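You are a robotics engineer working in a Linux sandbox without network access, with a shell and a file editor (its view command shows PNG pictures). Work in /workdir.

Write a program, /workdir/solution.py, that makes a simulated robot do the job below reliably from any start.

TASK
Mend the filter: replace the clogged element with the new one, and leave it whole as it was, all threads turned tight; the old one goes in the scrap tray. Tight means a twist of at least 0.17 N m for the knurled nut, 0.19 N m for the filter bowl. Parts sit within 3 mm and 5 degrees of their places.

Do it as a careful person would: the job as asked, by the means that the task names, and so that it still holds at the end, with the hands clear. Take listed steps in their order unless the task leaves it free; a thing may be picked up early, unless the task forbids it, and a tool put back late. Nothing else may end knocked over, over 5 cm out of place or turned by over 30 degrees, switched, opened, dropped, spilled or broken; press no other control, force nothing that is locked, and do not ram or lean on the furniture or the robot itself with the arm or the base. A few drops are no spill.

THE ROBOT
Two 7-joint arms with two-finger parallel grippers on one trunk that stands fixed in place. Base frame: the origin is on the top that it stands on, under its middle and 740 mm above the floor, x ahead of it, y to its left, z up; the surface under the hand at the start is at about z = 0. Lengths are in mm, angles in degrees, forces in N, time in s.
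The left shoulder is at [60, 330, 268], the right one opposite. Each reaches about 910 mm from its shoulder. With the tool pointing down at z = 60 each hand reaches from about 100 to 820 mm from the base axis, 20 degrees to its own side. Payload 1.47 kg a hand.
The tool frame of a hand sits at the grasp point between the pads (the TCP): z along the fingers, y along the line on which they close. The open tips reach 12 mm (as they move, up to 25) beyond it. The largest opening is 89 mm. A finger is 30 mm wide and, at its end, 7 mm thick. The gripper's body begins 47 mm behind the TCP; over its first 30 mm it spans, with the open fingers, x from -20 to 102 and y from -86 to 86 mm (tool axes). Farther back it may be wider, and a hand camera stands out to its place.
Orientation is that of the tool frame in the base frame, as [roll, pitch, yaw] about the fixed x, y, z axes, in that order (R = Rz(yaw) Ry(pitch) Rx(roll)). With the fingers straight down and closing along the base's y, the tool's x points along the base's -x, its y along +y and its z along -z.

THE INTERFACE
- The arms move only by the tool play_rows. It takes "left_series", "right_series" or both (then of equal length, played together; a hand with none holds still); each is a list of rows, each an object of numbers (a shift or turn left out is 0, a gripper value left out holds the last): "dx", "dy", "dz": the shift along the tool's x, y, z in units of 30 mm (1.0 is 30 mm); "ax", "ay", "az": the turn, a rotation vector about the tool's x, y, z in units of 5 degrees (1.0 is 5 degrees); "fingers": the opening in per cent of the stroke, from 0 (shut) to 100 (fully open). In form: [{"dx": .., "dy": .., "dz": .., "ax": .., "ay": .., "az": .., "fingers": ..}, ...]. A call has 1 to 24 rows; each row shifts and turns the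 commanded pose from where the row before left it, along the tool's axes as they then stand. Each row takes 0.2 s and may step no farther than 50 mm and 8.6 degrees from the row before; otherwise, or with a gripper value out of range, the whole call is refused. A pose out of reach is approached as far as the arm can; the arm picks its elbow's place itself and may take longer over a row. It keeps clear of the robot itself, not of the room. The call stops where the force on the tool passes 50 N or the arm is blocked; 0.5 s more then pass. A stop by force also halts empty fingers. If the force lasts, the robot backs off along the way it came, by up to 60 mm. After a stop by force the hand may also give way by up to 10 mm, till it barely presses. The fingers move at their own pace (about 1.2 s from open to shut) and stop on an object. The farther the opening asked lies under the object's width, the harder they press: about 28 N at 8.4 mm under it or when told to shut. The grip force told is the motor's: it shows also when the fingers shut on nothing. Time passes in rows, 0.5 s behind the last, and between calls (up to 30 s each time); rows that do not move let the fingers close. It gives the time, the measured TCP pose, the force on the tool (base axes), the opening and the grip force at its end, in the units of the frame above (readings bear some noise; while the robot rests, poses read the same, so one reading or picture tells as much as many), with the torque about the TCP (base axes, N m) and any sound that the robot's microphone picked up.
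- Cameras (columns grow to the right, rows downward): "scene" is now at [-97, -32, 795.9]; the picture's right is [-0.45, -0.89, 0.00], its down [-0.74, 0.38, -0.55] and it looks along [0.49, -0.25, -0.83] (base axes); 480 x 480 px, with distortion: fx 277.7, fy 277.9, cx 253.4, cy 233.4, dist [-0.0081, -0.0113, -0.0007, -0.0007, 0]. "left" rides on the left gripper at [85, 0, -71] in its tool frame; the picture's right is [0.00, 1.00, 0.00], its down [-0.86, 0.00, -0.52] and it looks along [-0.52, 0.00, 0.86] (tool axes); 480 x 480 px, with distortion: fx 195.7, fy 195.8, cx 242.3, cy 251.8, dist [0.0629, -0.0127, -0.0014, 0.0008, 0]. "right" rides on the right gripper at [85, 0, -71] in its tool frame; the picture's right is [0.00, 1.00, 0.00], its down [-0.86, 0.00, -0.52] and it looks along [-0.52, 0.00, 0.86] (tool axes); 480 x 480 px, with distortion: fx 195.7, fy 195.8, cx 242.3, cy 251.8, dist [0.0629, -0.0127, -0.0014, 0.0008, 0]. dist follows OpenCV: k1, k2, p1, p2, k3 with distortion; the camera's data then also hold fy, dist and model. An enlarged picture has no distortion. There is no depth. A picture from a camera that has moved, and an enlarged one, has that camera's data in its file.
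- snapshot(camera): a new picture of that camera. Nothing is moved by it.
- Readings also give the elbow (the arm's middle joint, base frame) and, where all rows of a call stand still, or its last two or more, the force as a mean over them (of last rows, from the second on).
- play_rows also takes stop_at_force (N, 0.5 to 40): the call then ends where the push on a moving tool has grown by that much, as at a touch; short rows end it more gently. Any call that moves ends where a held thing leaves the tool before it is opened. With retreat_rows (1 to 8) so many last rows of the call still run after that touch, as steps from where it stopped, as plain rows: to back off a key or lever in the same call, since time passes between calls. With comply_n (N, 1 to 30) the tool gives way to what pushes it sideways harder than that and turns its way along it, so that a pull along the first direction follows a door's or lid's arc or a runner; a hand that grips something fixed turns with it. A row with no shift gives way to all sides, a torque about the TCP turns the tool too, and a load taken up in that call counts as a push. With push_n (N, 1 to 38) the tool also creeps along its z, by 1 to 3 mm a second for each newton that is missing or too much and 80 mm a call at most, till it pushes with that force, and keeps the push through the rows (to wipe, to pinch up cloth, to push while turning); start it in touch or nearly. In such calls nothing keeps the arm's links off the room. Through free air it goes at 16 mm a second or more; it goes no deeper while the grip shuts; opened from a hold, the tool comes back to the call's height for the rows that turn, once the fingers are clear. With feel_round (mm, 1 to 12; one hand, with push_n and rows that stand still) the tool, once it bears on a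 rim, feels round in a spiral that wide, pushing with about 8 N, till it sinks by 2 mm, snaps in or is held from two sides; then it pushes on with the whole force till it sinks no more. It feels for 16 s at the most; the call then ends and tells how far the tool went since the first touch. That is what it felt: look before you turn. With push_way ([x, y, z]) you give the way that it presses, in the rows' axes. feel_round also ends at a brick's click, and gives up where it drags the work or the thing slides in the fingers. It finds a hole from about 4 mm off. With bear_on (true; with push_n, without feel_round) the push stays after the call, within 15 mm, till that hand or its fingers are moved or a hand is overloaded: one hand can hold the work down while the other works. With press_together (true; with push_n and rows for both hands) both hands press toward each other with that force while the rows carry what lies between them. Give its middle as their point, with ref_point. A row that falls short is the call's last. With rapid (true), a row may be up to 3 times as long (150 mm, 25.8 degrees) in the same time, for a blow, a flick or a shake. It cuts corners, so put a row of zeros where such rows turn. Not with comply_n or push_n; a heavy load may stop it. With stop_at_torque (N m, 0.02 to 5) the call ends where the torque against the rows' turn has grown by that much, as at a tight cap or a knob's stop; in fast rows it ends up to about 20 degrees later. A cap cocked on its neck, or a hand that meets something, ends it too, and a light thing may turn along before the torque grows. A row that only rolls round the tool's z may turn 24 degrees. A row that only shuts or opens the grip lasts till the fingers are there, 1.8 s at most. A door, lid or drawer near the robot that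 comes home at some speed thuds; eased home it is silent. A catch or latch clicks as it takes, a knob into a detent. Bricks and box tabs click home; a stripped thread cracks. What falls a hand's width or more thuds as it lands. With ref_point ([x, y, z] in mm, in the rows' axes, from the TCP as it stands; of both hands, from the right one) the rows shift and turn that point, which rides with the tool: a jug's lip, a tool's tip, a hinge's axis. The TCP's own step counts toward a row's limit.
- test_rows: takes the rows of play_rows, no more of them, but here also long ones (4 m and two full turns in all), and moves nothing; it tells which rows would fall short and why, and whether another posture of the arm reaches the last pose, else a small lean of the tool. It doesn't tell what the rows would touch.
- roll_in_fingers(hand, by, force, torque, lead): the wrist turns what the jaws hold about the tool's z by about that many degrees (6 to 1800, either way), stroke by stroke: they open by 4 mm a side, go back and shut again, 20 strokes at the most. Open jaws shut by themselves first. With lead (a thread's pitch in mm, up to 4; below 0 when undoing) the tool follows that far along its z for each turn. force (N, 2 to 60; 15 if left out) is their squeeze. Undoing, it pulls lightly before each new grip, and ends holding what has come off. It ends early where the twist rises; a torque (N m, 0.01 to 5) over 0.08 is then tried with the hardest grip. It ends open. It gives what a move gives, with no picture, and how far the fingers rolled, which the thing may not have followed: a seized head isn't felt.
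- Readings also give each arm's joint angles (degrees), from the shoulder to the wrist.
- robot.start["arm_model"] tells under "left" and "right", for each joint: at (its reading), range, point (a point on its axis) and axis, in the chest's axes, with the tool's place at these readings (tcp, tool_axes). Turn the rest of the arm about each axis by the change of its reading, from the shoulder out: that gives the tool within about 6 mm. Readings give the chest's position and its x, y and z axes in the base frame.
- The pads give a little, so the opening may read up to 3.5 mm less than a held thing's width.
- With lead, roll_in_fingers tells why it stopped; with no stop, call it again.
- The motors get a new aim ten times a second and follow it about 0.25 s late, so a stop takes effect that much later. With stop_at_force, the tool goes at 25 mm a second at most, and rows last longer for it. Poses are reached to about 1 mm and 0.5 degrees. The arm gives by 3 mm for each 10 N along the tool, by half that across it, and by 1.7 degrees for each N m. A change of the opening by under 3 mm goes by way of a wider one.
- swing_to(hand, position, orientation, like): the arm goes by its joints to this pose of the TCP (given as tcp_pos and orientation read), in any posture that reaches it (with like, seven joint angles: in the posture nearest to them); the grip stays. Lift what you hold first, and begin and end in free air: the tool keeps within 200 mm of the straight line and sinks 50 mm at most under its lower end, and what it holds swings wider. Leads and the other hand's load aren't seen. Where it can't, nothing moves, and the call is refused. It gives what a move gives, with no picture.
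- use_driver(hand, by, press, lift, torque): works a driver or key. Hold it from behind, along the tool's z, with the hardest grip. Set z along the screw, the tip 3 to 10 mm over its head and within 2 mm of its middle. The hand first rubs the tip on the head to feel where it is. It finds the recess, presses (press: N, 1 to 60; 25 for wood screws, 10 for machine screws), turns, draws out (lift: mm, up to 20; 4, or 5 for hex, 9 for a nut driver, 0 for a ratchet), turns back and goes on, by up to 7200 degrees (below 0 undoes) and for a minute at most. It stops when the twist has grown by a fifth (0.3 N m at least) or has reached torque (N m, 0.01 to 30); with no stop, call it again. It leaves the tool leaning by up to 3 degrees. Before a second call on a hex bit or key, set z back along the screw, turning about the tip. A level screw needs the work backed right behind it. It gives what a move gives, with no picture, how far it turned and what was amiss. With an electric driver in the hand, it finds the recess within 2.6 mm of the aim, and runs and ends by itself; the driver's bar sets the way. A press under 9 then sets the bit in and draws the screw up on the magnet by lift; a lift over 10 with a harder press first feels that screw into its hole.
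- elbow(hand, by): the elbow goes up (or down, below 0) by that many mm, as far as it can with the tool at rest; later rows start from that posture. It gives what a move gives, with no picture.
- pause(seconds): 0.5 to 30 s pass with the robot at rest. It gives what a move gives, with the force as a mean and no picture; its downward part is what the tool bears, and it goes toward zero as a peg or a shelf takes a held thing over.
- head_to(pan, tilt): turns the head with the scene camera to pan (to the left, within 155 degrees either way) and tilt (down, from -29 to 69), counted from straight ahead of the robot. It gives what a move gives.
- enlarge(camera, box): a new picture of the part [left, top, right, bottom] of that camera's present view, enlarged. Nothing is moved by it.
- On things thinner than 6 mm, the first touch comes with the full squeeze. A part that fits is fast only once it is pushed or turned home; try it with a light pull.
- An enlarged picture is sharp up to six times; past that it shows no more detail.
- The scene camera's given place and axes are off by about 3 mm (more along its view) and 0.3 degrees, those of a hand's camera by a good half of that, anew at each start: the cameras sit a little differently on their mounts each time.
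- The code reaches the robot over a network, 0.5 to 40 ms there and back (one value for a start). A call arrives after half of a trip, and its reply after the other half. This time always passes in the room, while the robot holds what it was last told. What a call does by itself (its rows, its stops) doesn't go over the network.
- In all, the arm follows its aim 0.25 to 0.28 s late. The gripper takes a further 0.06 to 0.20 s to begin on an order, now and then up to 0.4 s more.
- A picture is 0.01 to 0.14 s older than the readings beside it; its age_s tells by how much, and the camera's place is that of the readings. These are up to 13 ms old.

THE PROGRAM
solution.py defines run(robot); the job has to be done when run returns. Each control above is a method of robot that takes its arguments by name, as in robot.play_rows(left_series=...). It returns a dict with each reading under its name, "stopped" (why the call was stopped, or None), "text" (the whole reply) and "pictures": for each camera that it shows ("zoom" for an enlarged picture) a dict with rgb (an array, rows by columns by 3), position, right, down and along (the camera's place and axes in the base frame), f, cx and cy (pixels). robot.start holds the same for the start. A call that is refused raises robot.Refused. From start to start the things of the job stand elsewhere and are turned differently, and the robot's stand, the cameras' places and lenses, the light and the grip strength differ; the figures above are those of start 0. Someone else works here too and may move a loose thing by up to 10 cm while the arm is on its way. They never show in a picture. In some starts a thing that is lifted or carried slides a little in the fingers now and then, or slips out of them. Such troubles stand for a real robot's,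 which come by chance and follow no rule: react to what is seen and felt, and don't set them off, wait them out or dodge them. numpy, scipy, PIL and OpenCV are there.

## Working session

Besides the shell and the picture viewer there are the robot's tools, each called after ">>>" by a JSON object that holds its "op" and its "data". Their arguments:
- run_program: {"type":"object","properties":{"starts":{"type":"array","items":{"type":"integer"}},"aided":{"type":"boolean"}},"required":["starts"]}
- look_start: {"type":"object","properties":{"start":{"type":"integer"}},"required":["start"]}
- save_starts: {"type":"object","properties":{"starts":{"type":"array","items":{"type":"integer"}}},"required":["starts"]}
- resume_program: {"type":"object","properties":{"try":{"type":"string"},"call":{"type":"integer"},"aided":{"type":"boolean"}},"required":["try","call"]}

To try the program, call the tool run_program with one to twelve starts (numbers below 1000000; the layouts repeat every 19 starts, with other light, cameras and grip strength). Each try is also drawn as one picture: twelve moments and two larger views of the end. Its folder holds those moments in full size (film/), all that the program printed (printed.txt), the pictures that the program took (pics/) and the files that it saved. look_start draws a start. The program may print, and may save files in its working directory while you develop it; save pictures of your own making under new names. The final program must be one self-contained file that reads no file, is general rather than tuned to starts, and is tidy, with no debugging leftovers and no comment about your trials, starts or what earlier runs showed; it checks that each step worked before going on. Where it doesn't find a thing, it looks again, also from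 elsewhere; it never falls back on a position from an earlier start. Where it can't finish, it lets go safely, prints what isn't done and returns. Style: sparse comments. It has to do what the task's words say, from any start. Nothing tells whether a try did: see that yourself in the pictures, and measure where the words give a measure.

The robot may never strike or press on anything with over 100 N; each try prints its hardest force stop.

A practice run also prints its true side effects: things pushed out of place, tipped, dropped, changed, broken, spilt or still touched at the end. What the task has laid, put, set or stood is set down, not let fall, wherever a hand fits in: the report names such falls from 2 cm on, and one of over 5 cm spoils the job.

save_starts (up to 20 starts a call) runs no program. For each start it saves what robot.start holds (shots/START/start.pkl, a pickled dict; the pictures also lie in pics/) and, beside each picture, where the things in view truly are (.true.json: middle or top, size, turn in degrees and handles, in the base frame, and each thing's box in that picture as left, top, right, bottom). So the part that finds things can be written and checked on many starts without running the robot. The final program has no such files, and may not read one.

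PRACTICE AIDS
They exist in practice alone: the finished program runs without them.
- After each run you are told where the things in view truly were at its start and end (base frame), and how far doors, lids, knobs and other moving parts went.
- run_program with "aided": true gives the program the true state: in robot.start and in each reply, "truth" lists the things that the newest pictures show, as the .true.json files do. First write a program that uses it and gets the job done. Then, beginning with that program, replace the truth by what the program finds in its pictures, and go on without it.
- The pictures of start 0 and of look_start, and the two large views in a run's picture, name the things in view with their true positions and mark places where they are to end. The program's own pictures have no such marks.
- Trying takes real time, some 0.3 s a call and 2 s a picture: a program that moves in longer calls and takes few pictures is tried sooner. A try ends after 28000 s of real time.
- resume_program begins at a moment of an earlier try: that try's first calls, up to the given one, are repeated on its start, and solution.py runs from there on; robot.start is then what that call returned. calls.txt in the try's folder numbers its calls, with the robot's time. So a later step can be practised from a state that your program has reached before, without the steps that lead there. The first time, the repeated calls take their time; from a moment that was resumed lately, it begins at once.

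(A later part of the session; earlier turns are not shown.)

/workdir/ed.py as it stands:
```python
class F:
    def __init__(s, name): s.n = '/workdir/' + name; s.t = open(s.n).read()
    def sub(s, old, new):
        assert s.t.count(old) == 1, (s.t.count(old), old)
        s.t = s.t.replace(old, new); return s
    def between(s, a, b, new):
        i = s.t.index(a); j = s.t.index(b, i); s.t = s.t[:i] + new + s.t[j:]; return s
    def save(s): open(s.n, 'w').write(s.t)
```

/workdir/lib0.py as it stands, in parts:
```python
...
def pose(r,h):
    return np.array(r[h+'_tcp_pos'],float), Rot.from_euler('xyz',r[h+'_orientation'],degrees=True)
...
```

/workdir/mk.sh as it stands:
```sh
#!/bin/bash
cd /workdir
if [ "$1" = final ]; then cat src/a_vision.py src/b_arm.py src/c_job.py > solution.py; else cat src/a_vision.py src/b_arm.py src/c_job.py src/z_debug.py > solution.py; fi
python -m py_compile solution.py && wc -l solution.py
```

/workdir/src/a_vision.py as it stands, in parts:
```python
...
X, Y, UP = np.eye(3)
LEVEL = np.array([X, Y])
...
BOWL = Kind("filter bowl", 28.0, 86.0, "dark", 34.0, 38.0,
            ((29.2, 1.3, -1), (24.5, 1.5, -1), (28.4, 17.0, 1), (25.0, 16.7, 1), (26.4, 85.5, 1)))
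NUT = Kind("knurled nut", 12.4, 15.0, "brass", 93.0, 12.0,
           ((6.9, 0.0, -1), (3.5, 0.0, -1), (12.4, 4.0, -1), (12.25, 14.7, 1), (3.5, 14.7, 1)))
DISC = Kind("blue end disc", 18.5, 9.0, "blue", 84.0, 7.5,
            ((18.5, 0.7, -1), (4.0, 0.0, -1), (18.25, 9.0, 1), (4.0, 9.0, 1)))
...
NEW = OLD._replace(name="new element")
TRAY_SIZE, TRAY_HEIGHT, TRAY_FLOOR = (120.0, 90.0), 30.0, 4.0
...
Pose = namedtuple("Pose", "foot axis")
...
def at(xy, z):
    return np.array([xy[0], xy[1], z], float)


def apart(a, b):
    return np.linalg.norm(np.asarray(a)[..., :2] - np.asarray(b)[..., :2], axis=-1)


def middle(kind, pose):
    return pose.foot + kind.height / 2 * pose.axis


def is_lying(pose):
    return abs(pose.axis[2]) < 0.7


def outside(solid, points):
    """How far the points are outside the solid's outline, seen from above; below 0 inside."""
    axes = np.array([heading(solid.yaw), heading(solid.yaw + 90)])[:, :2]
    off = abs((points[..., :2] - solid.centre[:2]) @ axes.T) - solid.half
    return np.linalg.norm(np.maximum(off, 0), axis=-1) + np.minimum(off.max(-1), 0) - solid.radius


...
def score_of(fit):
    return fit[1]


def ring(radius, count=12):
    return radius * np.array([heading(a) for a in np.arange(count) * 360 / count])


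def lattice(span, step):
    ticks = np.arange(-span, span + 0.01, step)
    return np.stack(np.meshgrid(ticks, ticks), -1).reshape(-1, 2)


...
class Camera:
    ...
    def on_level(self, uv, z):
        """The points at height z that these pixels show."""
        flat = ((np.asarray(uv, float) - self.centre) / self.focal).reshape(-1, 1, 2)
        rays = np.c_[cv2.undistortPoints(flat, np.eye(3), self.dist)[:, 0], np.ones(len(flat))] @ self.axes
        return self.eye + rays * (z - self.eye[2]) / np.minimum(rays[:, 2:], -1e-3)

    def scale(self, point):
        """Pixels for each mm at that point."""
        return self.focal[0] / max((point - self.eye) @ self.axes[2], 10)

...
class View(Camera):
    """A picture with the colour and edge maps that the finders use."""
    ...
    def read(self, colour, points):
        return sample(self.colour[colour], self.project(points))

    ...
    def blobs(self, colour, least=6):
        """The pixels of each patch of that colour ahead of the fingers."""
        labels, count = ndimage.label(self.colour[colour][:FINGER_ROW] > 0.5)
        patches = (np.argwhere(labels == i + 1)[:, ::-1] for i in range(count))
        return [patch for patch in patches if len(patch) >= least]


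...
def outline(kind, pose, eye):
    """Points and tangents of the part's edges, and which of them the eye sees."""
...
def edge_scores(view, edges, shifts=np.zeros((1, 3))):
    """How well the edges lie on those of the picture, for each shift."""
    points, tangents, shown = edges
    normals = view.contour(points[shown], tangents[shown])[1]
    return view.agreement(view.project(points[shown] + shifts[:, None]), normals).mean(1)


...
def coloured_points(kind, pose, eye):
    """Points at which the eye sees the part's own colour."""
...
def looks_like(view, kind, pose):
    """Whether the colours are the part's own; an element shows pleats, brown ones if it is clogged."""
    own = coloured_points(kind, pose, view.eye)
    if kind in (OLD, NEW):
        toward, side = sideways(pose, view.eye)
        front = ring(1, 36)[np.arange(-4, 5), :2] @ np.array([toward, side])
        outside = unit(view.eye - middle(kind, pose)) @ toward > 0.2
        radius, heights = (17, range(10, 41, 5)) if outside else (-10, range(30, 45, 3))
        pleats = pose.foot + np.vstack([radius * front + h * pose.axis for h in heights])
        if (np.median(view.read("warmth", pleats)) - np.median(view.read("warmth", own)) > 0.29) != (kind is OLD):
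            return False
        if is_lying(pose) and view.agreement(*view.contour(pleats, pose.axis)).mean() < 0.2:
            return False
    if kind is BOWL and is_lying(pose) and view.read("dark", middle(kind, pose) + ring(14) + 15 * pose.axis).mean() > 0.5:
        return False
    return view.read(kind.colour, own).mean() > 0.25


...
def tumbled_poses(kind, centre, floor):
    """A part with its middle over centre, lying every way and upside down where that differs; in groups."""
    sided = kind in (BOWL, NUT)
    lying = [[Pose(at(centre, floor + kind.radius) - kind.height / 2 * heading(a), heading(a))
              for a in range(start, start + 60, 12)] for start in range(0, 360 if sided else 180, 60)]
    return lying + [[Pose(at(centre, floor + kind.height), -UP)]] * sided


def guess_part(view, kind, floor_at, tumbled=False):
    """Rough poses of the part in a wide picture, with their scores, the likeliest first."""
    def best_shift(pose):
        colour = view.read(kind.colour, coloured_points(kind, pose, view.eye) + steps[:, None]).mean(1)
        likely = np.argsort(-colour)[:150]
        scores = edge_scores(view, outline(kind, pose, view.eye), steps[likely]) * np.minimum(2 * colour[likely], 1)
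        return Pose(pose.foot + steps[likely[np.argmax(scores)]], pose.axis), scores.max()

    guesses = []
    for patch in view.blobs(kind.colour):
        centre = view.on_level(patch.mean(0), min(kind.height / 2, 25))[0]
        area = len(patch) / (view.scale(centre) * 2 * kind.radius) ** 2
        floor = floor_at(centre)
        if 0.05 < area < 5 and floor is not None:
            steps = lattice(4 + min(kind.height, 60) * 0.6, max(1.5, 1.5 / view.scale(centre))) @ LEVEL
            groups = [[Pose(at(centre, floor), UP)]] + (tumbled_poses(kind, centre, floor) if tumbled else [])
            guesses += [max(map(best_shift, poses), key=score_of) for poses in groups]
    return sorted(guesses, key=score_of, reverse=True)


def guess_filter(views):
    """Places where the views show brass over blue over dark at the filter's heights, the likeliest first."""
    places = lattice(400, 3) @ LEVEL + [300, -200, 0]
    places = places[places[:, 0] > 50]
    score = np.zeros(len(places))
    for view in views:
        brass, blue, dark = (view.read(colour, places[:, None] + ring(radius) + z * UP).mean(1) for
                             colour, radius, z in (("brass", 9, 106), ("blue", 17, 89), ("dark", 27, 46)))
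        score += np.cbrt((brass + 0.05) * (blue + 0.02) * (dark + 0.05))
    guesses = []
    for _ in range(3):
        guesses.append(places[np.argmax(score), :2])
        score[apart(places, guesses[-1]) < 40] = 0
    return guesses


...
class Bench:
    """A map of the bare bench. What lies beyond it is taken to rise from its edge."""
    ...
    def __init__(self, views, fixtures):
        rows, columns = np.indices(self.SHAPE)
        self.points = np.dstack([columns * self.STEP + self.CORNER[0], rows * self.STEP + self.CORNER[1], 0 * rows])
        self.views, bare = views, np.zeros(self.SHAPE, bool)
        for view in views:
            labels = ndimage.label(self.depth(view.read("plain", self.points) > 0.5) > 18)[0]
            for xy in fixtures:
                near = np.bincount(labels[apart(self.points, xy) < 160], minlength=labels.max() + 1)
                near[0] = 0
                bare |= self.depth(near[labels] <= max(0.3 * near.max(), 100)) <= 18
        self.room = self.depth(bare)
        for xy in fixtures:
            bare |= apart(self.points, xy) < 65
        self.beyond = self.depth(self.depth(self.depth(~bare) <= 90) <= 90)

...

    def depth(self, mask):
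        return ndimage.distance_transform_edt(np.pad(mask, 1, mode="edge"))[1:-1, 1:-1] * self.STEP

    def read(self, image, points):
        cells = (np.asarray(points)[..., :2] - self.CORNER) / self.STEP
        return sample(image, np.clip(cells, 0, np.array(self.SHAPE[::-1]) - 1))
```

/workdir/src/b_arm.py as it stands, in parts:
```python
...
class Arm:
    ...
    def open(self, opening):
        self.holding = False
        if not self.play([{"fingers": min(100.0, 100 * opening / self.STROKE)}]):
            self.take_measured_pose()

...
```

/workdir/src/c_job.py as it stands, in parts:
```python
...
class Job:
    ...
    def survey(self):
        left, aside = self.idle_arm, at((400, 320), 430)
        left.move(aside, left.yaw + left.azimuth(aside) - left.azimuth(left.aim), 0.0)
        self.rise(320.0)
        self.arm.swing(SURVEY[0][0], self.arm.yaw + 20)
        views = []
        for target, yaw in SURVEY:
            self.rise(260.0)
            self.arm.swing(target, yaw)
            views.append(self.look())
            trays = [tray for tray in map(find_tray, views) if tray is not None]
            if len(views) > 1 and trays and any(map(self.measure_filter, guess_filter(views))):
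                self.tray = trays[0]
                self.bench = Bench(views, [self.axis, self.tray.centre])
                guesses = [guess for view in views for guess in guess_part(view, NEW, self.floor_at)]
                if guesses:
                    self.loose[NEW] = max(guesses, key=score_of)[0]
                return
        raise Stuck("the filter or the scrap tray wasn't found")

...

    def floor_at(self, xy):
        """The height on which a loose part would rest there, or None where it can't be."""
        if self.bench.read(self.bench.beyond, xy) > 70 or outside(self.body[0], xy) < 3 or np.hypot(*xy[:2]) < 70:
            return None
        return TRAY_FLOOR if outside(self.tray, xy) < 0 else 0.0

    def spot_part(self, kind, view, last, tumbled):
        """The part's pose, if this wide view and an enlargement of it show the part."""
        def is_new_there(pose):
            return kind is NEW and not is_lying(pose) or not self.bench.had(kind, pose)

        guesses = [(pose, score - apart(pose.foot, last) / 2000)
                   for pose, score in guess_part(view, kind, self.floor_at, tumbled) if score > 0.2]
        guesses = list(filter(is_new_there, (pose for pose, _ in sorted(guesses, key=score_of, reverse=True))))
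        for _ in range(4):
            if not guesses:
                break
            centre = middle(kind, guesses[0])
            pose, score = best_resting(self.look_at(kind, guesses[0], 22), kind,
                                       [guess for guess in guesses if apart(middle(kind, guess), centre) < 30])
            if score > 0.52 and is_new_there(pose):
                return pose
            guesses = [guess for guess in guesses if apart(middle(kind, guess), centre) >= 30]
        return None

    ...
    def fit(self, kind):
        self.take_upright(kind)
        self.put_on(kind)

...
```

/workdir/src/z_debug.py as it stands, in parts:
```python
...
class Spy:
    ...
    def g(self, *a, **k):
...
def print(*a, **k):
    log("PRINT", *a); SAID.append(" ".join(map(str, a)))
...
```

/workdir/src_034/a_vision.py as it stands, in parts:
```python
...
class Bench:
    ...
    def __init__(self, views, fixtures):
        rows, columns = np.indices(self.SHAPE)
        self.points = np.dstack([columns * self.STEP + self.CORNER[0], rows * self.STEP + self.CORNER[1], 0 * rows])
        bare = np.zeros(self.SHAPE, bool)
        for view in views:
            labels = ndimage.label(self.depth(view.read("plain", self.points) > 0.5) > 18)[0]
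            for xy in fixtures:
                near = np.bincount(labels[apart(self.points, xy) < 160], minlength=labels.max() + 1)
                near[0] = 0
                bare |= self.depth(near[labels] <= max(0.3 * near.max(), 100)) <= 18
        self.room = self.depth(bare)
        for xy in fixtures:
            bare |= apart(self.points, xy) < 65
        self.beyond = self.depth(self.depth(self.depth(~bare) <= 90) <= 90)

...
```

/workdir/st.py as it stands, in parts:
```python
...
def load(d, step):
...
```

```bash
cd /workdir && cat src/x_slip.py; cat st.py | head -30; cat pm.py; python pm.py /tmp/m.png 2 480 runs/037_start0/p0080.pkl runs/034_start5/p0215.pkl runs/037_start5/p0407.pkl runs/037_start4/p0215.pkl
```

```text
DROPPED, PLAN, RNG = set(), {}, []
_check = Arm.check
def check(self, went_well=True):
    job = JOB[0]
    if not RNG: RNG.append(np.random.default_rng(int(abs(self.robot.start["right_tcp_pos"][0] * 10)) + SALT))
    key = STEP[0]
    if went_well and self.holding and job.held not in job.fitted and key not in DROPPED and key[0] in WHICH and self.to_base(job.hold).foot[2] > 25:
        PLAN.setdefault(key, int(RNG[0].integers(1, 7)))
        PLAN[key] -= 1
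        if PLAN[key] <= 0:
            DROPPED.add(key)
            log("DROP", job.held.name, middle(job.held, self.to_base(job.hold)), "rel axis", middle(job.held, self.to_base(job.hold))[:2] - job.axis, "lean", round(self.lean))
            self.play([{"fingers": min(100.0, (self.holding + 10) / 0.89)}]); self.play([{"fingers": 0.0}]); self.play([{}] * 3)
    _check(self, went_well)
Arm.check = check
JOB, STEP = [None], [None]
_attempt2 = Job.attempt
def attempt2(self, step):
    JOB[0] = self
    STEP[0] = step_name(step)
    return _attempt2(self, step)
Job.attempt = attempt2
import sys,pickle,glob,numpy as np
import solution as S
from solution import *
KINDS = {k.name: k for k in (BOWL, NUT, DISC, OLD, NEW)}
class R: pass
def load(d, step):
    d='runs/'+d
    for f in sorted(glob.glob(d+'/s0*.pkl')):
        state=pickle.load(open(f,'rb'))
        if state['step']==step: break
    r=R(); r.start=pickle.load(open(f"shots/{int(d.split('start')[1])%19}/start.pkl",'rb'))
    job=Job(r)
    for k in ("white", "mount", "axis", "misreading", "taken"): setattr(job, k, state[k])
    job.tray = Solid(*state["tray"]) if "body" in state else Solid(state["tray"], 90, np.array([60, 45]), 0, 30, 5)
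    job.body = [Solid(*b) for b in state["body"]] if "body" in state else [Solid(job.axis, 90, *shape) for shape in (((35, 35), 0, 34), ((75, 0), 8, 26), ((11, 58), 0, 9), ((0, 0), 26, 46), ((0, 0), 4, ROD_TOP))]
    job.loose = {KINDS[k]: Pose(*p) for k, p in state["loose"].items()}
    job.fitted = {KINDS[k]: z for k, z in state["fitted"].items()}
    job.bench = Bench.__new__(Bench); job.bench.__dict__.update(pickle.load(open(d + "/bench.pkl", "rb")))
    return job
if __name__=='__main__':
  import time
  for d in sys.argv[1:]:
    job=load(d,('fit','new element')); kind=NEW; pose=job.loose[NEW]; az=job.arm.azimuth(pose.foot); t=time.time()
    r=job.ranked(kind,job.gripping(kind,pose,job.grip_bearings(kind,pose)))
    print(d,'new',pose.foot.round(),'%.1fs'%(time.time()-t),[(round(s.cost),round(az-s.yaw),s.lean,s.opening,round(job.arm.chain.posture(*s[1:4])[0][3])) for s in r])
import sys,pickle,glob
from PIL import Image, ImageDraw
out=sys.argv[1]; cols=int(sys.argv[2]); S=int(sys.argv[3]); fs=sys.argv[4:]
rows=(len(fs)+cols-1)//cols
W=Image.new('RGB',(S*cols,S*rows))
for i,f in enumerate(fs):
    if f.endswith('pkl'):
        r=pickle.load(open(f,'rb')); im=Image.fromarray(list(r['pictures'].values())[0]['rgb'])
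    else: im=Image.open(f).convert('RGB')
    im=im.resize((S,S),Image.LANCZOS)
    ImageDraw.Draw(im).text((3,3),f[-32:],fill=(255,255,0))
    W.paste(im,(S*(i%cols),S*(i//cols)))
W.save(out)
```

View /tmp/m.png

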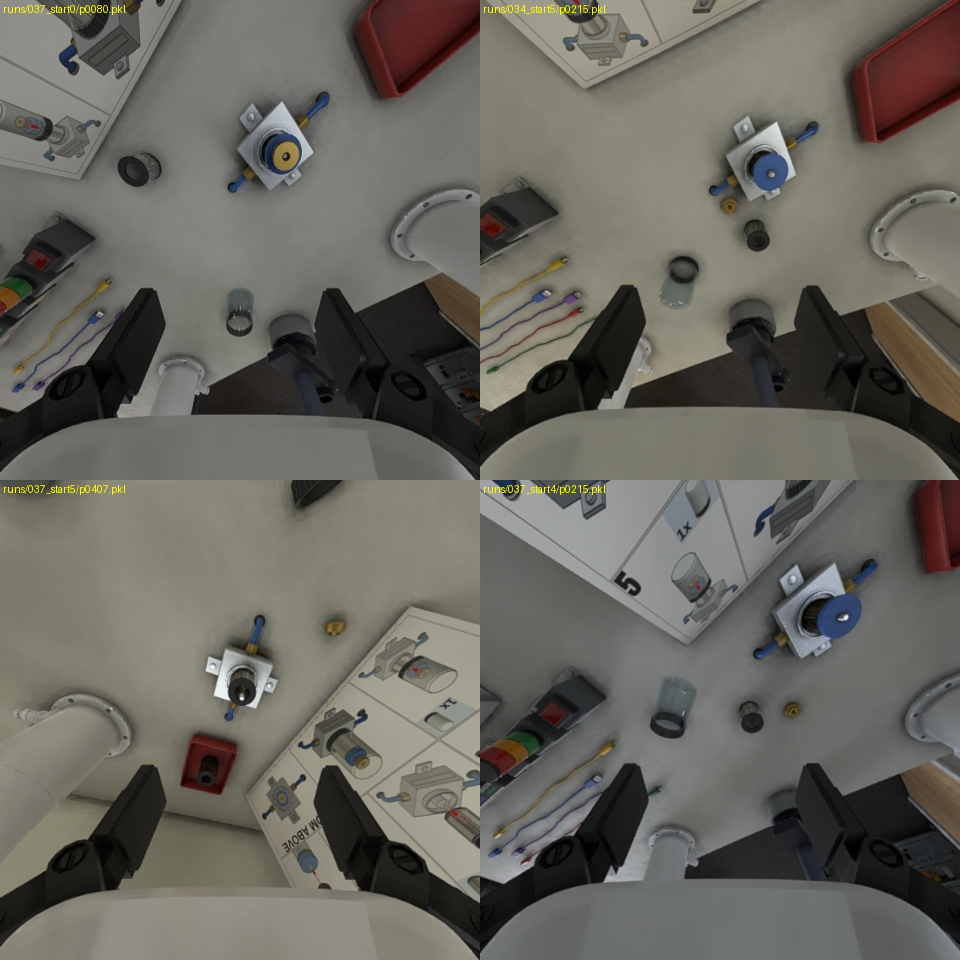

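```bash
cd /workdir && cat > bm.py <<'E'
import sys,pickle,numpy as np,cv2
ims=[]
for d in sys.argv[1:]:
    b=pickle.load(open(f'runs/{d}/bench.pkl','rb'))
    room,bey=b['room'],b['beyond']
    im=np.zeros(room.shape+(3,),np.uint8); im[bey<=70]=(60,60,120); im[bey<=30]=(60,120,120); im[bey==0]=(120,120,120); im[room>0]=(230,230,230)
    for x in range(0,801,200): im[:, (x+100)//4]=(0,160,0)
    for y in range(-600,401,200): im[(y+800)//4,:]=(0,160,0)
    im=cv2.resize(im.transpose(1,0,2)[::-1,::-1].copy(),None,fx=1.5,fy=1.5,interpolation=cv2.INTER_NEAREST); cv2.putText(im,d,(5,15),0,0.5,(0,255,255)); ims.append(im)
cv2.imwrite('/tmp/m.png',np.vstack([np.hstack(ims[i:i+2]) for i in range(0,len(ims),2)]))
E
python bm.py 037_start0 034_start5 037_start4 037_start8
```

```text
(no output)
```

View /tmp/m.png

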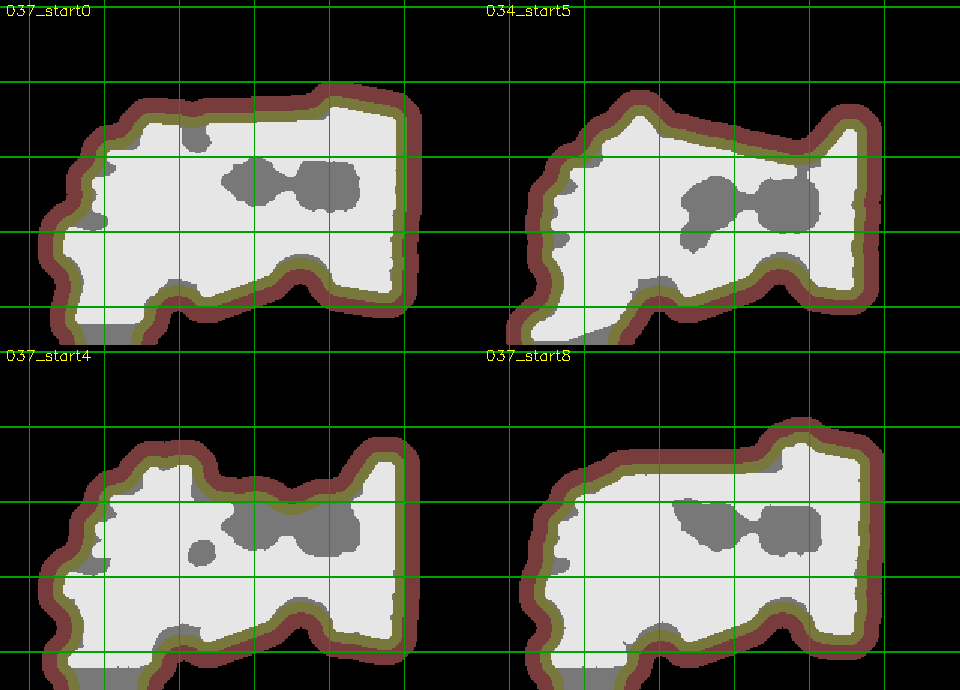

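```bash
cd /workdir && cat > e4.py <<'E'
from ed import F
a=F('src/a_vision.py')
a.sub('''    if kind is BOWL and is_lying(pose) and view.read("dark", middle(kind, pose) + ring(14) + 15 * pose.axis).mean() > 0.5:
        return False
''','''    if kind is BOWL and is_lying(pose) and view.read("dark", pose.foot + 58 * pose.axis + ring(14)).mean() > 0.5:
        return False
''')
a.between('def guess_part(','def guess_filter(','''def guess_part(view, kind, floor_at, may_rest, tumbled=False):
    """Rough poses of the part in a wide picture, with their scores, the likeliest first."""
    def best_shift(pose):
        colour = view.read(kind.colour, coloured_points(kind, pose, view.eye) + steps[:, None]).mean(1)
        colour *= may_rest(kind, Pose(pose.foot + steps, pose.axis))
        likely = np.argsort(-colour)[:150]
        scores = edge_scores(view, outline(kind, pose, view.eye), steps[likely]) * np.minimum(2 * colour[likely], 1)
        return Pose(pose.foot + steps[likely[np.argmax(scores)]], pose.axis), scores.max()

    guesses = []
    for patch in view.blobs(kind.colour):
        centre = view.on_level(patch.mean(0), min(kind.height / 2, 25))[0]
        area = len(patch) / (view.scale(centre) * 2 * kind.radius) ** 2
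        steps = lattice(4 + min(kind.height, 60) * 0.6, max(1.5, 1.5 / view.scale(centre))) @ LEVEL
        if 0.05 < area < 5 and may_rest(kind, Pose(centre + steps, UP)).any():
            floor = floor_at(centre)
            groups = [[Pose(at(centre, floor), UP)]] + (tumbled_poses(kind, centre, floor) if tumbled else [])
            guesses += [max(map(best_shift, poses), key=score_of) for poses in groups]
    return sorted((guess for guess in guesses if score_of(guess) > 0.2), key=score_of, reverse=True)


''')
a.sub('self.views, bare = views, np.zeros(self.SHAPE, bool)','bare = np.zeros(self.SHAPE, bool)')
a.between('''        for xy in fixtures:
            bare |= apart''','    def depth(','''        distance = np.min([apart(self.points, xy) for xy in fixtures], axis=0)
        self.ground = self.depth(ndimage.binary_fill_holes(bare | (distance < 100)))
        self.beyond = self.depth(self.depth(self.depth(~bare & (distance >= 65)) <= 90) <= 90)

''')
a.save()
c=F('src/c_job.py')
c.sub('guess_part(view, NEW, self.floor_at)]','guess_part(view, NEW, self.floor_at, self.may_rest)]')
c.between('    def floor_at(self, xy):','        for _ in range(4):\n            if not guesses','''    def floor_at(self, xy):
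        return TRAY_FLOOR if outside(self.tray, xy) < 0 else 0.0

    def may_rest(self, kind, pose):
        """Whether a loose part can be there: clear of the filter's block and hoses, and on the bench."""
        centre, bench = middle(kind, pose), self.bench
        reach = min(kind.radius, kind.height / 2) if is_lying(pose) else kind.radius
        clear = np.minimum(*(outside(solid, centre) for solid in self.body[:2])) > 0.6 * reach
        if kind is NEW and not is_lying(pose):
            return clear & (bench.read(bench.beyond, centre) < 70) & (apart(centre, (0, 0)) > 70)
        return clear & (bench.read(bench.ground, centre) > 3)

    def spot_part(self, kind, view, last, tumbled):
        """The part's pose, if this wide view and an enlargement of it show the part."""
        guesses = guess_part(view, kind, self.floor_at, self.may_rest, tumbled)
        guesses = [pose for pose, _ in sorted(guesses, key=lambda fit: apart(fit[0].foot, last) / 2000 - fit[1])]
''')
c.sub('if score > 0.52 and is_new_there(pose):','if score > 0.52 and self.may_rest(kind, pose):')
c.save()
E
python e4.py && ./mk.sh final && cat > sp.py <<'E'
import sys,pickle,glob,re,numpy as np,time
from st import *
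def views(d):
    fs=sorted(glob.glob(f'runs/{d}/p0*.pkl')); out=[]; w=None
    for f in fs[:2]:
        v=View(list(pickle.load(open(f,'rb'))['pictures'].values())[0],w); w=v.white; out.append(v)
    return out
for d,n,kind in (('037_start0',80,BOWL),('037_start4',215,NUT),('037_start5',402,DISC),('037_start5',407,DISC),('034_start4',212,NUT),('034_start5',215,NUT),('037_start8',275,NUT)):
    job=load(d,None); job.bench=Bench(views(d),[job.axis,job.tray.centre]); r=pickle.load(open(f'runs/{d}/p{n:04d}.pkl','rb')); v=View(list(r['pictures'].values())[0],job.white,job.mount)
    t=time.time(); g=[(middle(kind,p)[:2].round().tolist(),round(s,2),p.axis[2].round()) for p,s in guess_part(v,kind,job.floor_at,job.may_rest,True)]
    print(d,n,job.axis.round(),[t['centre'] for t in r['truth'] if t['name']==kind.name],g[:5],'%.1f'%(time.time()-t))
E
python sp.py | sed 's/np.float64//g'
```

```text
1282 solution.py
037_start0 80 [ 335. -205.] [[145.0, 30.0, 29.0]] [([379.0, -138.0], (0.32), (0.0)), ([381.0, -142.0], (0.31), (0.0)), ([341.0, -355.0], (0.21), (0.0)), ([411.0, -66.0], (0.21), (0.0))] 2.3
037_start4 215 [ 335. -204.] [[221.0, -125.0, 8.0]] [([225.0, -124.0], (0.7), (1.0)), ([225.0, -124.0], (0.66), (-1.0)), ([228.0, -124.0], (0.58), (0.0)), ([225.0, -124.0], (0.56), (0.0)), ([230.0, -124.0], (0.53), (0.0))] 0.2
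037_start5 402 [ 285. -154.] [[-893.0, 177.0, -721.0]] [] 0.0
037_start5 407 [ 285. -154.] [[-893.0, 177.0, -721.0]] [] 0.0
034_start4 212 [ 335. -204.] [[384.0, -166.0, 8.0]] [([385.0, -164.0], (0.9), (1.0)), ([383.0, -164.0], (0.68), (-1.0)), ([387.0, -162.0], (0.51), (0.0)), ([391.0, -168.0], (0.47), (0.0)), ([385.0, -160.0], (0.46), (0.0))] 0.1
034_start5 215 [ 285. -155.] [[252.0, -87.0, 8.0]] [([251.0, -88.0], (0.78), (1.0)), ([251.0, -86.0], (0.7), (-1.0)), ([261.0, -81.0], (0.45), (0.0)), ([256.0, -88.0], (0.41), (0.0)), ([261.0, -81.0], (0.4), (0.0))] 0.1
037_start8 275 [ 335. -156.] [[330.0, -43.0, 8.0]] [([328.0, -41.0], (0.86), (1.0)), ([330.0, -41.0], (0.73), (-1.0)), ([321.0, -48.0], (0.52), (0.0)), ([333.0, -32.0], (0.41), (0.0)), ([323.0, -37.0], (0.38), (0.0))] 0.1
```

```bash
cd /workdir && ./mk.sh && awk 'length>120' src/[abc]*.py
```

```text
1366 solution.py
```

>>> {"op": "run_program", "data": {"starts": [191,192,199,201,203,205,207,208,190,193,196,197], "aided": true}}

```text
start 191: the program ran to its end; ended at 754 s after 483 calls; force stops 0; side effects: none; picture: runs/038_start191/film.png
truly, at the start (base frame, mm): new element middle [114.0, -228.0, 25.0], turned 170.0 degrees; blue end disc middle [285.0, -155.0, 89.0], turned -90.0 degrees; knurled nut middle [285.0, -155.0, 101.0], turned -90.0 degrees; filter bowl middle [285.0, -155.0, 77.0], turned -90.0 degrees; clogged element middle [285.0, -155.0, 59.0], turned -90.0 degrees; scrap tray top [275.0, -345.0, 4.0], turned -90.0 degrees; scrap tray middle [275.0, -345.0, 15.0], turned -90.0 degrees; leaflet middle [469.0, -246.0, 133.0], turned -98.0 degrees
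truly, at the end (base frame, mm): new element middle [285.0, -156.0, 59.0], turned 175.0 degrees; blue end disc middle [285.0, -155.0, 88.0], turned -90.0 degrees; knurled nut middle [285.0, -155.0, 100.0], turned -15.0 degrees; filter bowl middle [285.0, -155.0, 77.0], turned -14.0 degrees; clogged element middle [277.0, -344.0, 29.0], turned -102.0 degrees; scrap tray top [275.0, -345.0, 4.0], turned -90.0 degrees; leaflet middle [469.0, -246.0, 133.0], turned -98.0 degrees; scrap tray middle [275.0, -345.0, 15.0], turned -90.0 degrees; wiring chart middle [574.0, 515.0, 133.0], turned -90.0 degrees; yellow plug middle [317.0, 249.0, 6.0], turned -180.0 degrees; blue plug middle [281.0, 349.0, 7.0], turned -180.0 degrees
retries 0 ['The filter is mended.'] t 754.0 n 483 el -388.1 cpu 70

start 192: the program ran to its end; ended at 745 s after 484 calls; force stops 0; side effects: none; picture: runs/038_start192/film.png
truly, at the start (base frame, mm): new element middle [88.0, -164.0, 25.0], turned 98.0 degrees; blue end disc middle [285.0, -155.0, 89.0], turned -90.0 degrees; knurled nut middle [285.0, -155.0, 101.0], turned -90.0 degrees; filter bowl middle [285.0, -155.0, 77.0], turned -90.0 degrees; clogged element middle [285.0, -155.0, 59.0], turned -90.0 degrees; scrap tray top [275.0, -345.0, 4.0], turned -90.0 degrees; leaflet middle [506.0, -111.0, 133.0], turned -97.0 degrees; scrap tray middle [275.0, -345.0, 15.0], turned -90.0 degrees; yellow plug middle [317.0, 249.0, 6.0], turned -180.0 degrees
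truly, at the end (base frame, mm): new element middle [285.0, -155.0, 59.0], turned 104.0 degrees; blue end disc middle [284.0, -155.0, 88.0], turned -89.0 degrees; knurled nut middle [285.0, -155.0, 100.0], turned -15.0 degrees; filter bowl middle [285.0, -155.0, 77.0], turned -12.0 degrees; clogged element middle [279.0, -345.0, 29.0], turned -126.0 degrees; scrap tray top [275.0, -345.0, 4.0], turned -90.0 degrees; leaflet middle [506.0, -111.0, 133.0], turned -97.0 degrees; scrap tray middle [275.0, -345.0, 15.0], turned -90.0 degrees; wiring chart middle [574.0, 515.0, 133.0], turned -90.0 degrees; yellow plug middle [317.0, 249.0, 6.0], turned -180.0 degrees; blue plug middle [281.0, 349.0, 7.0], turned -180.0 degrees
retries 0 ['The filter is mended.'] t 745.4 n 484 el -371.3 cpu 76

start 199: the program ran to its end; ended at 738 s after 493 calls; force stops 0; side effects: none; picture: runs/038_start199/film.png
truly, at the start (base frame, mm): new element middle [188.0, -321.0, 25.0], turned -176.0 degrees; blue end disc middle [335.0, -205.0, 89.0], turned -90.0 degrees; knurled nut middle [335.0, -205.0, 101.0], turned -90.0 degrees; filter bowl middle [335.0, -205.0, 77.0], turned -90.0 degrees; clogged element middle [335.0, -205.0, 59.0], turned -90.0 degrees; scrap tray top [325.0, -395.0, 4.0], turned -90.0 degrees; scrap tray middle [325.0, -395.0, 15.0], turned -90.0 degrees; leaflet middle [586.0, -303.0, 133.0], turned -86.0 degrees; yellow plug middle [367.0, 199.0, 6.0], turned -180.0 degrees
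truly, at the end (base frame, mm): new element middle [334.0, -205.0, 59.0], turned -154.0 degrees; blue end disc middle [335.0, -206.0, 88.0], turned -91.0 degrees; knurled nut middle [335.0, -205.0, 100.0], turned -19.0 degrees; filter bowl middle [335.0, -205.0, 77.0], turned 1.0 degrees; clogged element middle [327.0, -395.0, 29.0], turned -118.0 degrees; scrap tray top [325.0, -395.0, 4.0], turned -90.0 degrees; scrap tray middle [325.0, -395.0, 15.0], turned -90.0 degrees; leaflet middle [586.0, -303.0, 133.0], turned -86.0 degrees; blue plug middle [331.0, 299.0, 7.0], turned -180.0 degrees; wiring chart middle [624.0, 465.0, 133.0], turned -90.0 degrees; purple plug middle [296.0, 251.0, 7.0], turned -180.0 degrees; yellow plug middle [367.0, 199.0, 6.0], turned -180.0 degrees; red plug middle [262.0, 281.0, 6.0], turned 180.0 degrees
retries 1 ['The filter is mended.'] t 737.9 n 493 el -333.4 cpu 71

start 201: the program ran to its end; ended at 773 s after 483 calls; force stops 0; side effects: none; picture: runs/038_start201/film.png
truly, at the start (base frame, mm): new element middle [173.0, -205.0, 25.0], turned 127.0 degrees; blue end disc middle [285.0, -105.0, 89.0], turned -90.0 degrees; knurled nut middle [285.0, -105.0, 101.0], turned -90.0 degrees; filter bowl middle [285.0, -105.0, 77.0], turned -90.0 degrees; clogged element middle [285.0, -105.0, 59.0], turned -90.0 degrees; scrap tray top [275.0, -295.0, 4.0], turned -90.0 degrees; leaflet middle [522.0, -10.0, 133.0], turned -75.0 degrees; scrap tray middle [275.0, -295.0, 15.0], turned -90.0 degrees
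truly, at the end (base frame, mm): new element middle [286.0, -105.0, 59.0], turned 144.0 degrees; blue end disc middle [286.0, -105.0, 88.0], turned -90.0 degrees; knurled nut middle [285.0, -105.0, 100.0], turned -20.0 degrees; filter bowl middle [285.0, -105.0, 77.0], turned -14.0 degrees; clogged element middle [277.0, -295.0, 29.0], turned -126.0 degrees; scrap tray top [275.0, -295.0, 4.0], turned -90.0 degrees; leaflet middle [522.0, -10.0, 133.0], turned -75.0 degrees; scrap tray middle [275.0, -295.0, 15.0], turned -90.0 degrees; yellow plug middle [317.0, 299.0, 6.0], turned -180.0 degrees; blue plug middle [281.0, 399.0, 7.0], turned -180.0 degrees
retries 0 ['The filter is mended.'] t 772.9 n 483 el -359.2 cpu 82

start 203: the program ran to its end; ended at 734 s after 487 calls; force stops 0; side effects: none; picture: runs/038_start203/film.png
truly, at the start (base frame, mm): new element middle [174.0, -181.0, 25.0], turned -166.0 degrees; blue end disc middle [285.0, -155.0, 89.0], turned -90.0 degrees; knurled nut middle [285.0, -155.0, 101.0], turned -90.0 degrees; filter bowl middle [285.0, -155.0, 77.0], turned -90.0 degrees; clogged element middle [285.0, -155.0, 59.0], turned -90.0 degrees; scrap tray top [275.0, -345.0, 4.0], turned -90.0 degrees; leaflet middle [515.0, -187.0, 133.0], turned -104.0 degrees; scrap tray middle [275.0, -345.0, 15.0], turned -90.0 degrees
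truly, at the end (base frame, mm): new element middle [285.0, -154.0, 59.0], turned -121.0 degrees; blue end disc middle [285.0, -154.0, 88.0], turned -90.0 degrees; knurled nut middle [285.0, -155.0, 100.0], turned 180.0 degrees; filter bowl middle [285.0, -155.0, 77.0], turned -11.0 degrees; clogged element middle [277.0, -345.0, 29.0], turned -132.0 degrees; scrap tray top [275.0, -345.0, 4.0], turned -90.0 degrees; leaflet middle [515.0, -187.0, 133.0], turned -104.0 degrees; scrap tray middle [275.0, -345.0, 15.0], turned -90.0 degrees; wiring chart middle [574.0, 515.0, 133.0], turned -90.0 degrees; yellow plug middle [317.0, 249.0, 6.0], turned -180.0 degrees; blue plug middle [281.0, 349.0, 7.0], turned -180.0 degrees
retries 0 ['The filter is mended.'] t 734.2 n 487 el -382.5 cpu 59

start 205: the program ran to its end; ended at 745 s after 477 calls; force stops 0; side effects: none; picture: runs/038_start205/film.png
truly, at the start (base frame, mm): new element middle [222.0, -243.0, 25.0], turned 54.0 degrees; blue end disc middle [285.0, -155.0, 89.0], turned -90.0 degrees; knurled nut middle [285.0, -155.0, 101.0], turned -90.0 degrees; filter bowl middle [285.0, -155.0, 77.0], turned -90.0 degrees; clogged element middle [285.0, -155.0, 59.0], turned -90.0 degrees; scrap tray top [275.0, -345.0, 4.0], turned -90.0 degrees; leaflet middle [491.0, -113.0, 133.0], turned -99.0 degrees; scrap tray middle [275.0, -345.0, 15.0], turned -90.0 degrees
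truly, at the end (base frame, mm): new element middle [285.0, -155.0, 59.0], turned 113.0 degrees; blue end disc middle [284.0, -155.0, 88.0], turned -90.0 degrees; knurled nut middle [285.0, -155.0, 100.0], turned -14.0 degrees; filter bowl middle [285.0, -155.0, 77.0], turned -12.0 degrees; clogged element middle [279.0, -345.0, 29.0], turned -132.0 degrees; scrap tray top [275.0, -345.0, 4.0], turned -90.0 degrees; leaflet middle [491.0, -113.0, 133.0], turned -99.0 degrees; scrap tray middle [275.0, -345.0, 15.0], turned -90.0 degrees; wiring chart middle [574.0, 515.0, 133.0], turned -90.0 degrees; yellow plug middle [317.0, 249.0, 6.0], turned -180.0 degrees; blue plug middle [281.0, 349.0, 7.0], turned -180.0 degrees
retries 0 ['The filter is mended.'] t 744.6 n 477 el -373.8 cpu 80

start 207: the program ran to its end; ended at 757 s after 490 calls; force stops 0; side effects: none; picture: runs/038_start207/film.png
truly, at the start (base frame, mm): new element middle [220.0, -292.0, 25.0], turned 179.0 degrees; blue end disc middle [335.0, -205.0, 89.0], turned -90.0 degrees; knurled nut middle [335.0, -205.0, 101.0], turned -90.0 degrees; filter bowl middle [335.0, -205.0, 77.0], turned -90.0 degrees; clogged element middle [335.0, -205.0, 59.0], turned -90.0 degrees; scrap tray top [325.0, -395.0, 4.0], turned -90.0 degrees; scrap tray middle [325.0, -395.0, 15.0], turned -90.0 degrees; leaflet middle [537.0, -231.0, 133.0], turned -90.0 degrees
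truly, at the end (base frame, mm): new element middle [335.0, -205.0, 59.0], turned -171.0 degrees; blue end disc middle [335.0, -204.0, 88.0], turned 158.0 degrees; knurled nut middle [335.0, -205.0, 100.0], turned -98.0 degrees; filter bowl middle [335.0, -205.0, 77.0], turned -13.0 degrees; clogged element middle [325.0, -395.0, 29.0], turned -119.0 degrees; scrap tray top [325.0, -395.0, 4.0], turned -90.0 degrees; leaflet middle [537.0, -231.0, 133.0], turned -90.0 degrees; scrap tray middle [325.0, -395.0, 15.0], turned -90.0 degrees; blue plug middle [331.0, 299.0, 7.0], turned -180.0 degrees; wiring chart middle [624.0, 465.0, 133.0], turned -90.0 degrees; yellow plug middle [367.0, 199.0, 6.0], turned -180.0 degrees; purple plug middle [296.0, 251.0, 7.0], turned -180.0 degrees; red plug middle [262.0, 281.0, 6.0], turned 180.0 degrees
retries 1 ['The filter is mended.'] t 756.8 n 490 el -338.8 cpu 72

start 208: the program ran to its end; ended at 711 s after 452 calls; force stops 0; side effects: filter bowl is still touched; picture: runs/038_start208/film.png
truly, at the start (base frame, mm): new element middle [107.0, -35.0, 25.0], turned 30.0 degrees; blue end disc middle [235.0, -155.0, 89.0], turned -90.0 degrees; knurled nut middle [235.0, -155.0, 101.0], turned -90.0 degrees; filter bowl middle [235.0, -155.0, 77.0], turned -90.0 degrees; clogged element middle [235.0, -155.0, 59.0], turned -90.0 degrees; scrap tray top [225.0, -345.0, 4.0], turned -90.0 degrees; leaflet middle [453.0, -253.0, 133.0], turned -79.0 degrees; scrap tray middle [225.0, -345.0, 15.0], turned -90.0 degrees; yellow plug middle [267.0, 249.0, 6.0], turned -180.0 degrees
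truly, at the end (base frame, mm): new element middle [235.0, -156.0, 59.0], turned 53.0 degrees; blue end disc middle [235.0, -155.0, 88.0], turned -170.0 degrees; knurled nut middle [235.0, -155.0, 100.0], turned -33.0 degrees; filter bowl middle [244.0, 0.0, 197.0], turned -156.0 degrees; clogged element middle [230.0, -344.0, 29.0], turned -130.0 degrees; scrap tray top [225.0, -345.0, 4.0], turned -90.0 degrees; yellow plug middle [267.0, 249.0, 6.0], turned -180.0 degrees; leaflet middle [453.0, -253.0, 133.0], turned -79.0 degrees; green plug middle [127.0, 271.0, 6.0], turned 180.0 degrees; purple plug middle [196.0, 301.0, 7.0], turned -180.0 degrees; red plug middle [162.0, 331.0, 6.0], turned 180.0 degrees; scrap tray middle [225.0, -345.0, 15.0], turned -90.0 degrees; wiring chart middle [524.0, 515.0, 133.0], turned -90.0 degrees; blue plug middle [231.0, 349.0, 7.0], turned -180.0 degrees
retries 1 ['Stopped: there is no free place for the filter bowl. Not done: fit the filter bowl.', 'The hand may not be clear: there is no free place for the filter bowl.'] t 711.1 n 452 el -410.8 cpu 111

start 190: the program ran to its end; ended at 725 s after 484 calls; force stops 0; side effects: none; picture: runs/038_start190/film.png
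truly, at the start (base frame, mm): new element middle [438.0, -54.0, 25.0], turned 176.0 degrees; blue end disc middle [335.0, -205.0, 89.0], turned -90.0 degrees; knurled nut middle [335.0, -205.0, 101.0], turned -90.0 degrees; filter bowl middle [335.0, -205.0, 77.0], turned -90.0 degrees; clogged element middle [335.0, -205.0, 59.0], turned -90.0 degrees; scrap tray top [325.0, -395.0, 4.0], turned -90.0 degrees; leaflet middle [596.0, -171.0, 133.0], turned -88.0 degrees; scrap tray middle [325.0, -395.0, 15.0], turned -90.0 degrees; yellow plug middle [367.0, 199.0, 6.0], turned -180.0 degrees; purple plug middle [296.0, 251.0, 7.0], turned -180.0 degrees; green plug middle [227.0, 221.0, 6.0], turned 180.0 degrees; blue plug middle [331.0, 299.0, 7.0], turned -180.0 degrees
truly, at the end (base frame, mm): new element middle [336.0, -205.0, 59.0], turned 154.0 degrees; blue end disc middle [335.0, -205.0, 88.0], turned -91.0 degrees; knurled nut middle [335.0, -205.0, 100.0], turned -18.0 degrees; filter bowl middle [335.0, -205.0, 77.0], turned -15.0 degrees; clogged element middle [327.0, -396.0, 29.0], turned -119.0 degrees; scrap tray top [325.0, -395.0, 4.0], turned -90.0 degrees; scrap tray middle [325.0, -395.0, 15.0], turned -90.0 degrees; leaflet middle [596.0, -171.0, 133.0], turned -88.0 degrees; blue plug middle [331.0, 299.0, 7.0], turned -180.0 degrees; wiring chart middle [624.0, 465.0, 133.0], turned -90.0 degrees; purple plug middle [296.0, 251.0, 7.0], turned -180.0 degrees; yellow plug middle [367.0, 199.0, 6.0], turned -180.0 degrees; red plug middle [262.0, 281.0, 6.0], turned 180.0 degrees
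retries 0 ['The filter is mended.'] t 724.9 n 484 el -339.1 cpu 58

start 193: the program ran to its end; ended at 738 s after 492 calls; force stops 0; side effects: none; picture: runs/038_start193/film.png
truly, at the start (base frame, mm): new element middle [192.0, -163.0, 25.0], turned 160.0 degrees; blue end disc middle [335.0, -205.0, 89.0], turned -90.0 degrees; knurled nut middle [335.0, -205.0, 101.0], turned -90.0 degrees; filter bowl middle [335.0, -205.0, 77.0], turned -90.0 degrees; clogged element middle [335.0, -205.0, 59.0], turned -90.0 degrees; scrap tray top [325.0, -395.0, 4.0], turned -90.0 degrees; scrap tray middle [325.0, -395.0, 15.0], turned -90.0 degrees; leaflet middle [571.0, -177.0, 133.0], turned -82.0 degrees
truly, at the end (base frame, mm): new element middle [336.0, -205.0, 59.0], turned 143.0 degrees; blue end disc middle [335.0, -205.0, 88.0], turned -91.0 degrees; knurled nut middle [335.0, -205.0, 100.0], turned -25.0 degrees; filter bowl middle [335.0, -205.0, 77.0], turned -16.0 degrees; clogged element middle [326.0, -395.0, 29.0], turned -119.0 degrees; scrap tray top [325.0, -395.0, 4.0], turned -90.0 degrees; leaflet middle [571.0, -177.0, 133.0], turned -82.0 degrees; scrap tray middle [325.0, -395.0, 15.0], turned -90.0 degrees; blue plug middle [331.0, 299.0, 7.0], turned -180.0 degrees; wiring chart middle [624.0, 465.0, 133.0], turned -90.0 degrees; yellow plug middle [367.0, 199.0, 6.0], turned -180.0 degrees; purple plug middle [296.0, 251.0, 7.0], turned -180.0 degrees; red plug middle [262.0, 281.0, 6.0], turned 180.0 degrees
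retries 1 ['The filter is mended.'] t 738.2 n 492 el -333.1 cpu 60

start 196: the program ran to its end; ended at 764 s after 489 calls; force stops 0; side effects: none; picture: runs/038_start196/film.png
truly, at the start (base frame, mm): new element middle [278.0, -61.0, 25.0], turned -157.0 degrees; blue end disc middle [335.0, -205.0, 89.0], turned -90.0 degrees; knurled nut middle [335.0, -205.0, 101.0], turned -90.0 degrees; filter bowl middle [335.0, -205.0, 77.0], turned -90.0 degrees; clogged element middle [335.0, -205.0, 59.0], turned -90.0 degrees; scrap tray top [325.0, -395.0, 4.0], turned -90.0 degrees; scrap tray middle [325.0, -395.0, 15.0], turned -90.0 degrees; leaflet middle [511.0, -239.0, 133.0], turned -88.0 degrees; yellow plug middle [367.0, 199.0, 6.0], turned -180.0 degrees
truly, at the end (base frame, mm): new element middle [335.0, -205.0, 59.0], turned 179.0 degrees; blue end disc middle [335.0, -204.0, 88.0], turned -99.0 degrees; knurled nut middle [335.0, -205.0, 100.0], turned -21.0 degrees; filter bowl middle [335.0, -205.0, 77.0], turned -14.0 degrees; clogged element middle [327.0, -395.0, 29.0], turned -109.0 degrees; scrap tray top [325.0, -395.0, 4.0], turned -90.0 degrees; leaflet middle [511.0, -239.0, 133.0], turned -88.0 degrees; scrap tray middle [325.0, -395.0, 15.0], turned -90.0 degrees; blue plug middle [331.0, 299.0, 7.0], turned -180.0 degrees; wiring chart middle [624.0, 465.0, 133.0], turned -90.0 degrees; yellow plug middle [367.0, 199.0, 6.0], turned -180.0 degrees; purple plug middle [296.0, 251.0, 7.0], turned -180.0 degrees; red plug middle [262.0, 281.0, 6.0], turned 180.0 degrees
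retries 0 ['The filter is mended.'] t 764.2 n 489 el -363.3 cpu 61

start 197: the program ran to its end; ended at 737 s after 479 calls; force stops 0; side effects: none; picture: runs/038_start197/film.png
truly, at the start (base frame, mm): new element middle [343.0, -74.0, 25.0], turned -64.0 degrees; blue end disc middle [285.0, -155.0, 89.0], turned -90.0 degrees; knurled nut middle [285.0, -155.0, 101.0], turned -90.0 degrees; filter bowl middle [285.0, -155.0, 77.0], turned -90.0 degrees; clogged element middle [285.0, -155.0, 59.0], turned -90.0 degrees; scrap tray top [275.0, -345.0, 4.0], turned -90.0 degrees; leaflet middle [532.0, -282.0, 133.0], turned -96.0 degrees; scrap tray middle [275.0, -345.0, 15.0], turned -90.0 degrees; yellow plug middle [317.0, 249.0, 6.0], turned -180.0 degrees
truly, at the end (base frame, mm): new element middle [286.0, -155.0, 59.0], turned -69.0 degrees; blue end disc middle [285.0, -156.0, 88.0], turned -90.0 degrees; knurled nut middle [285.0, -155.0, 100.0], turned -14.0 degrees; filter bowl middle [285.0, -155.0, 77.0], turned -9.0 degrees; clogged element middle [279.0, -346.0, 29.0], turned -132.0 degrees; scrap tray top [275.0, -345.0, 4.0], turned -90.0 degrees; scrap tray middle [275.0, -345.0, 15.0], turned -90.0 degrees; leaflet middle [532.0, -282.0, 133.0], turned -96.0 degrees; wiring chart middle [574.0, 515.0, 133.0], turned -90.0 degrees; yellow plug middle [317.0, 249.0, 6.0], turned -180.0 degrees; blue plug middle [281.0, 349.0, 7.0], turned -180.0 degrees
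retries 0 ['The filter is mended.'] t 736.7 n 479 el -378.1 cpu 70
```

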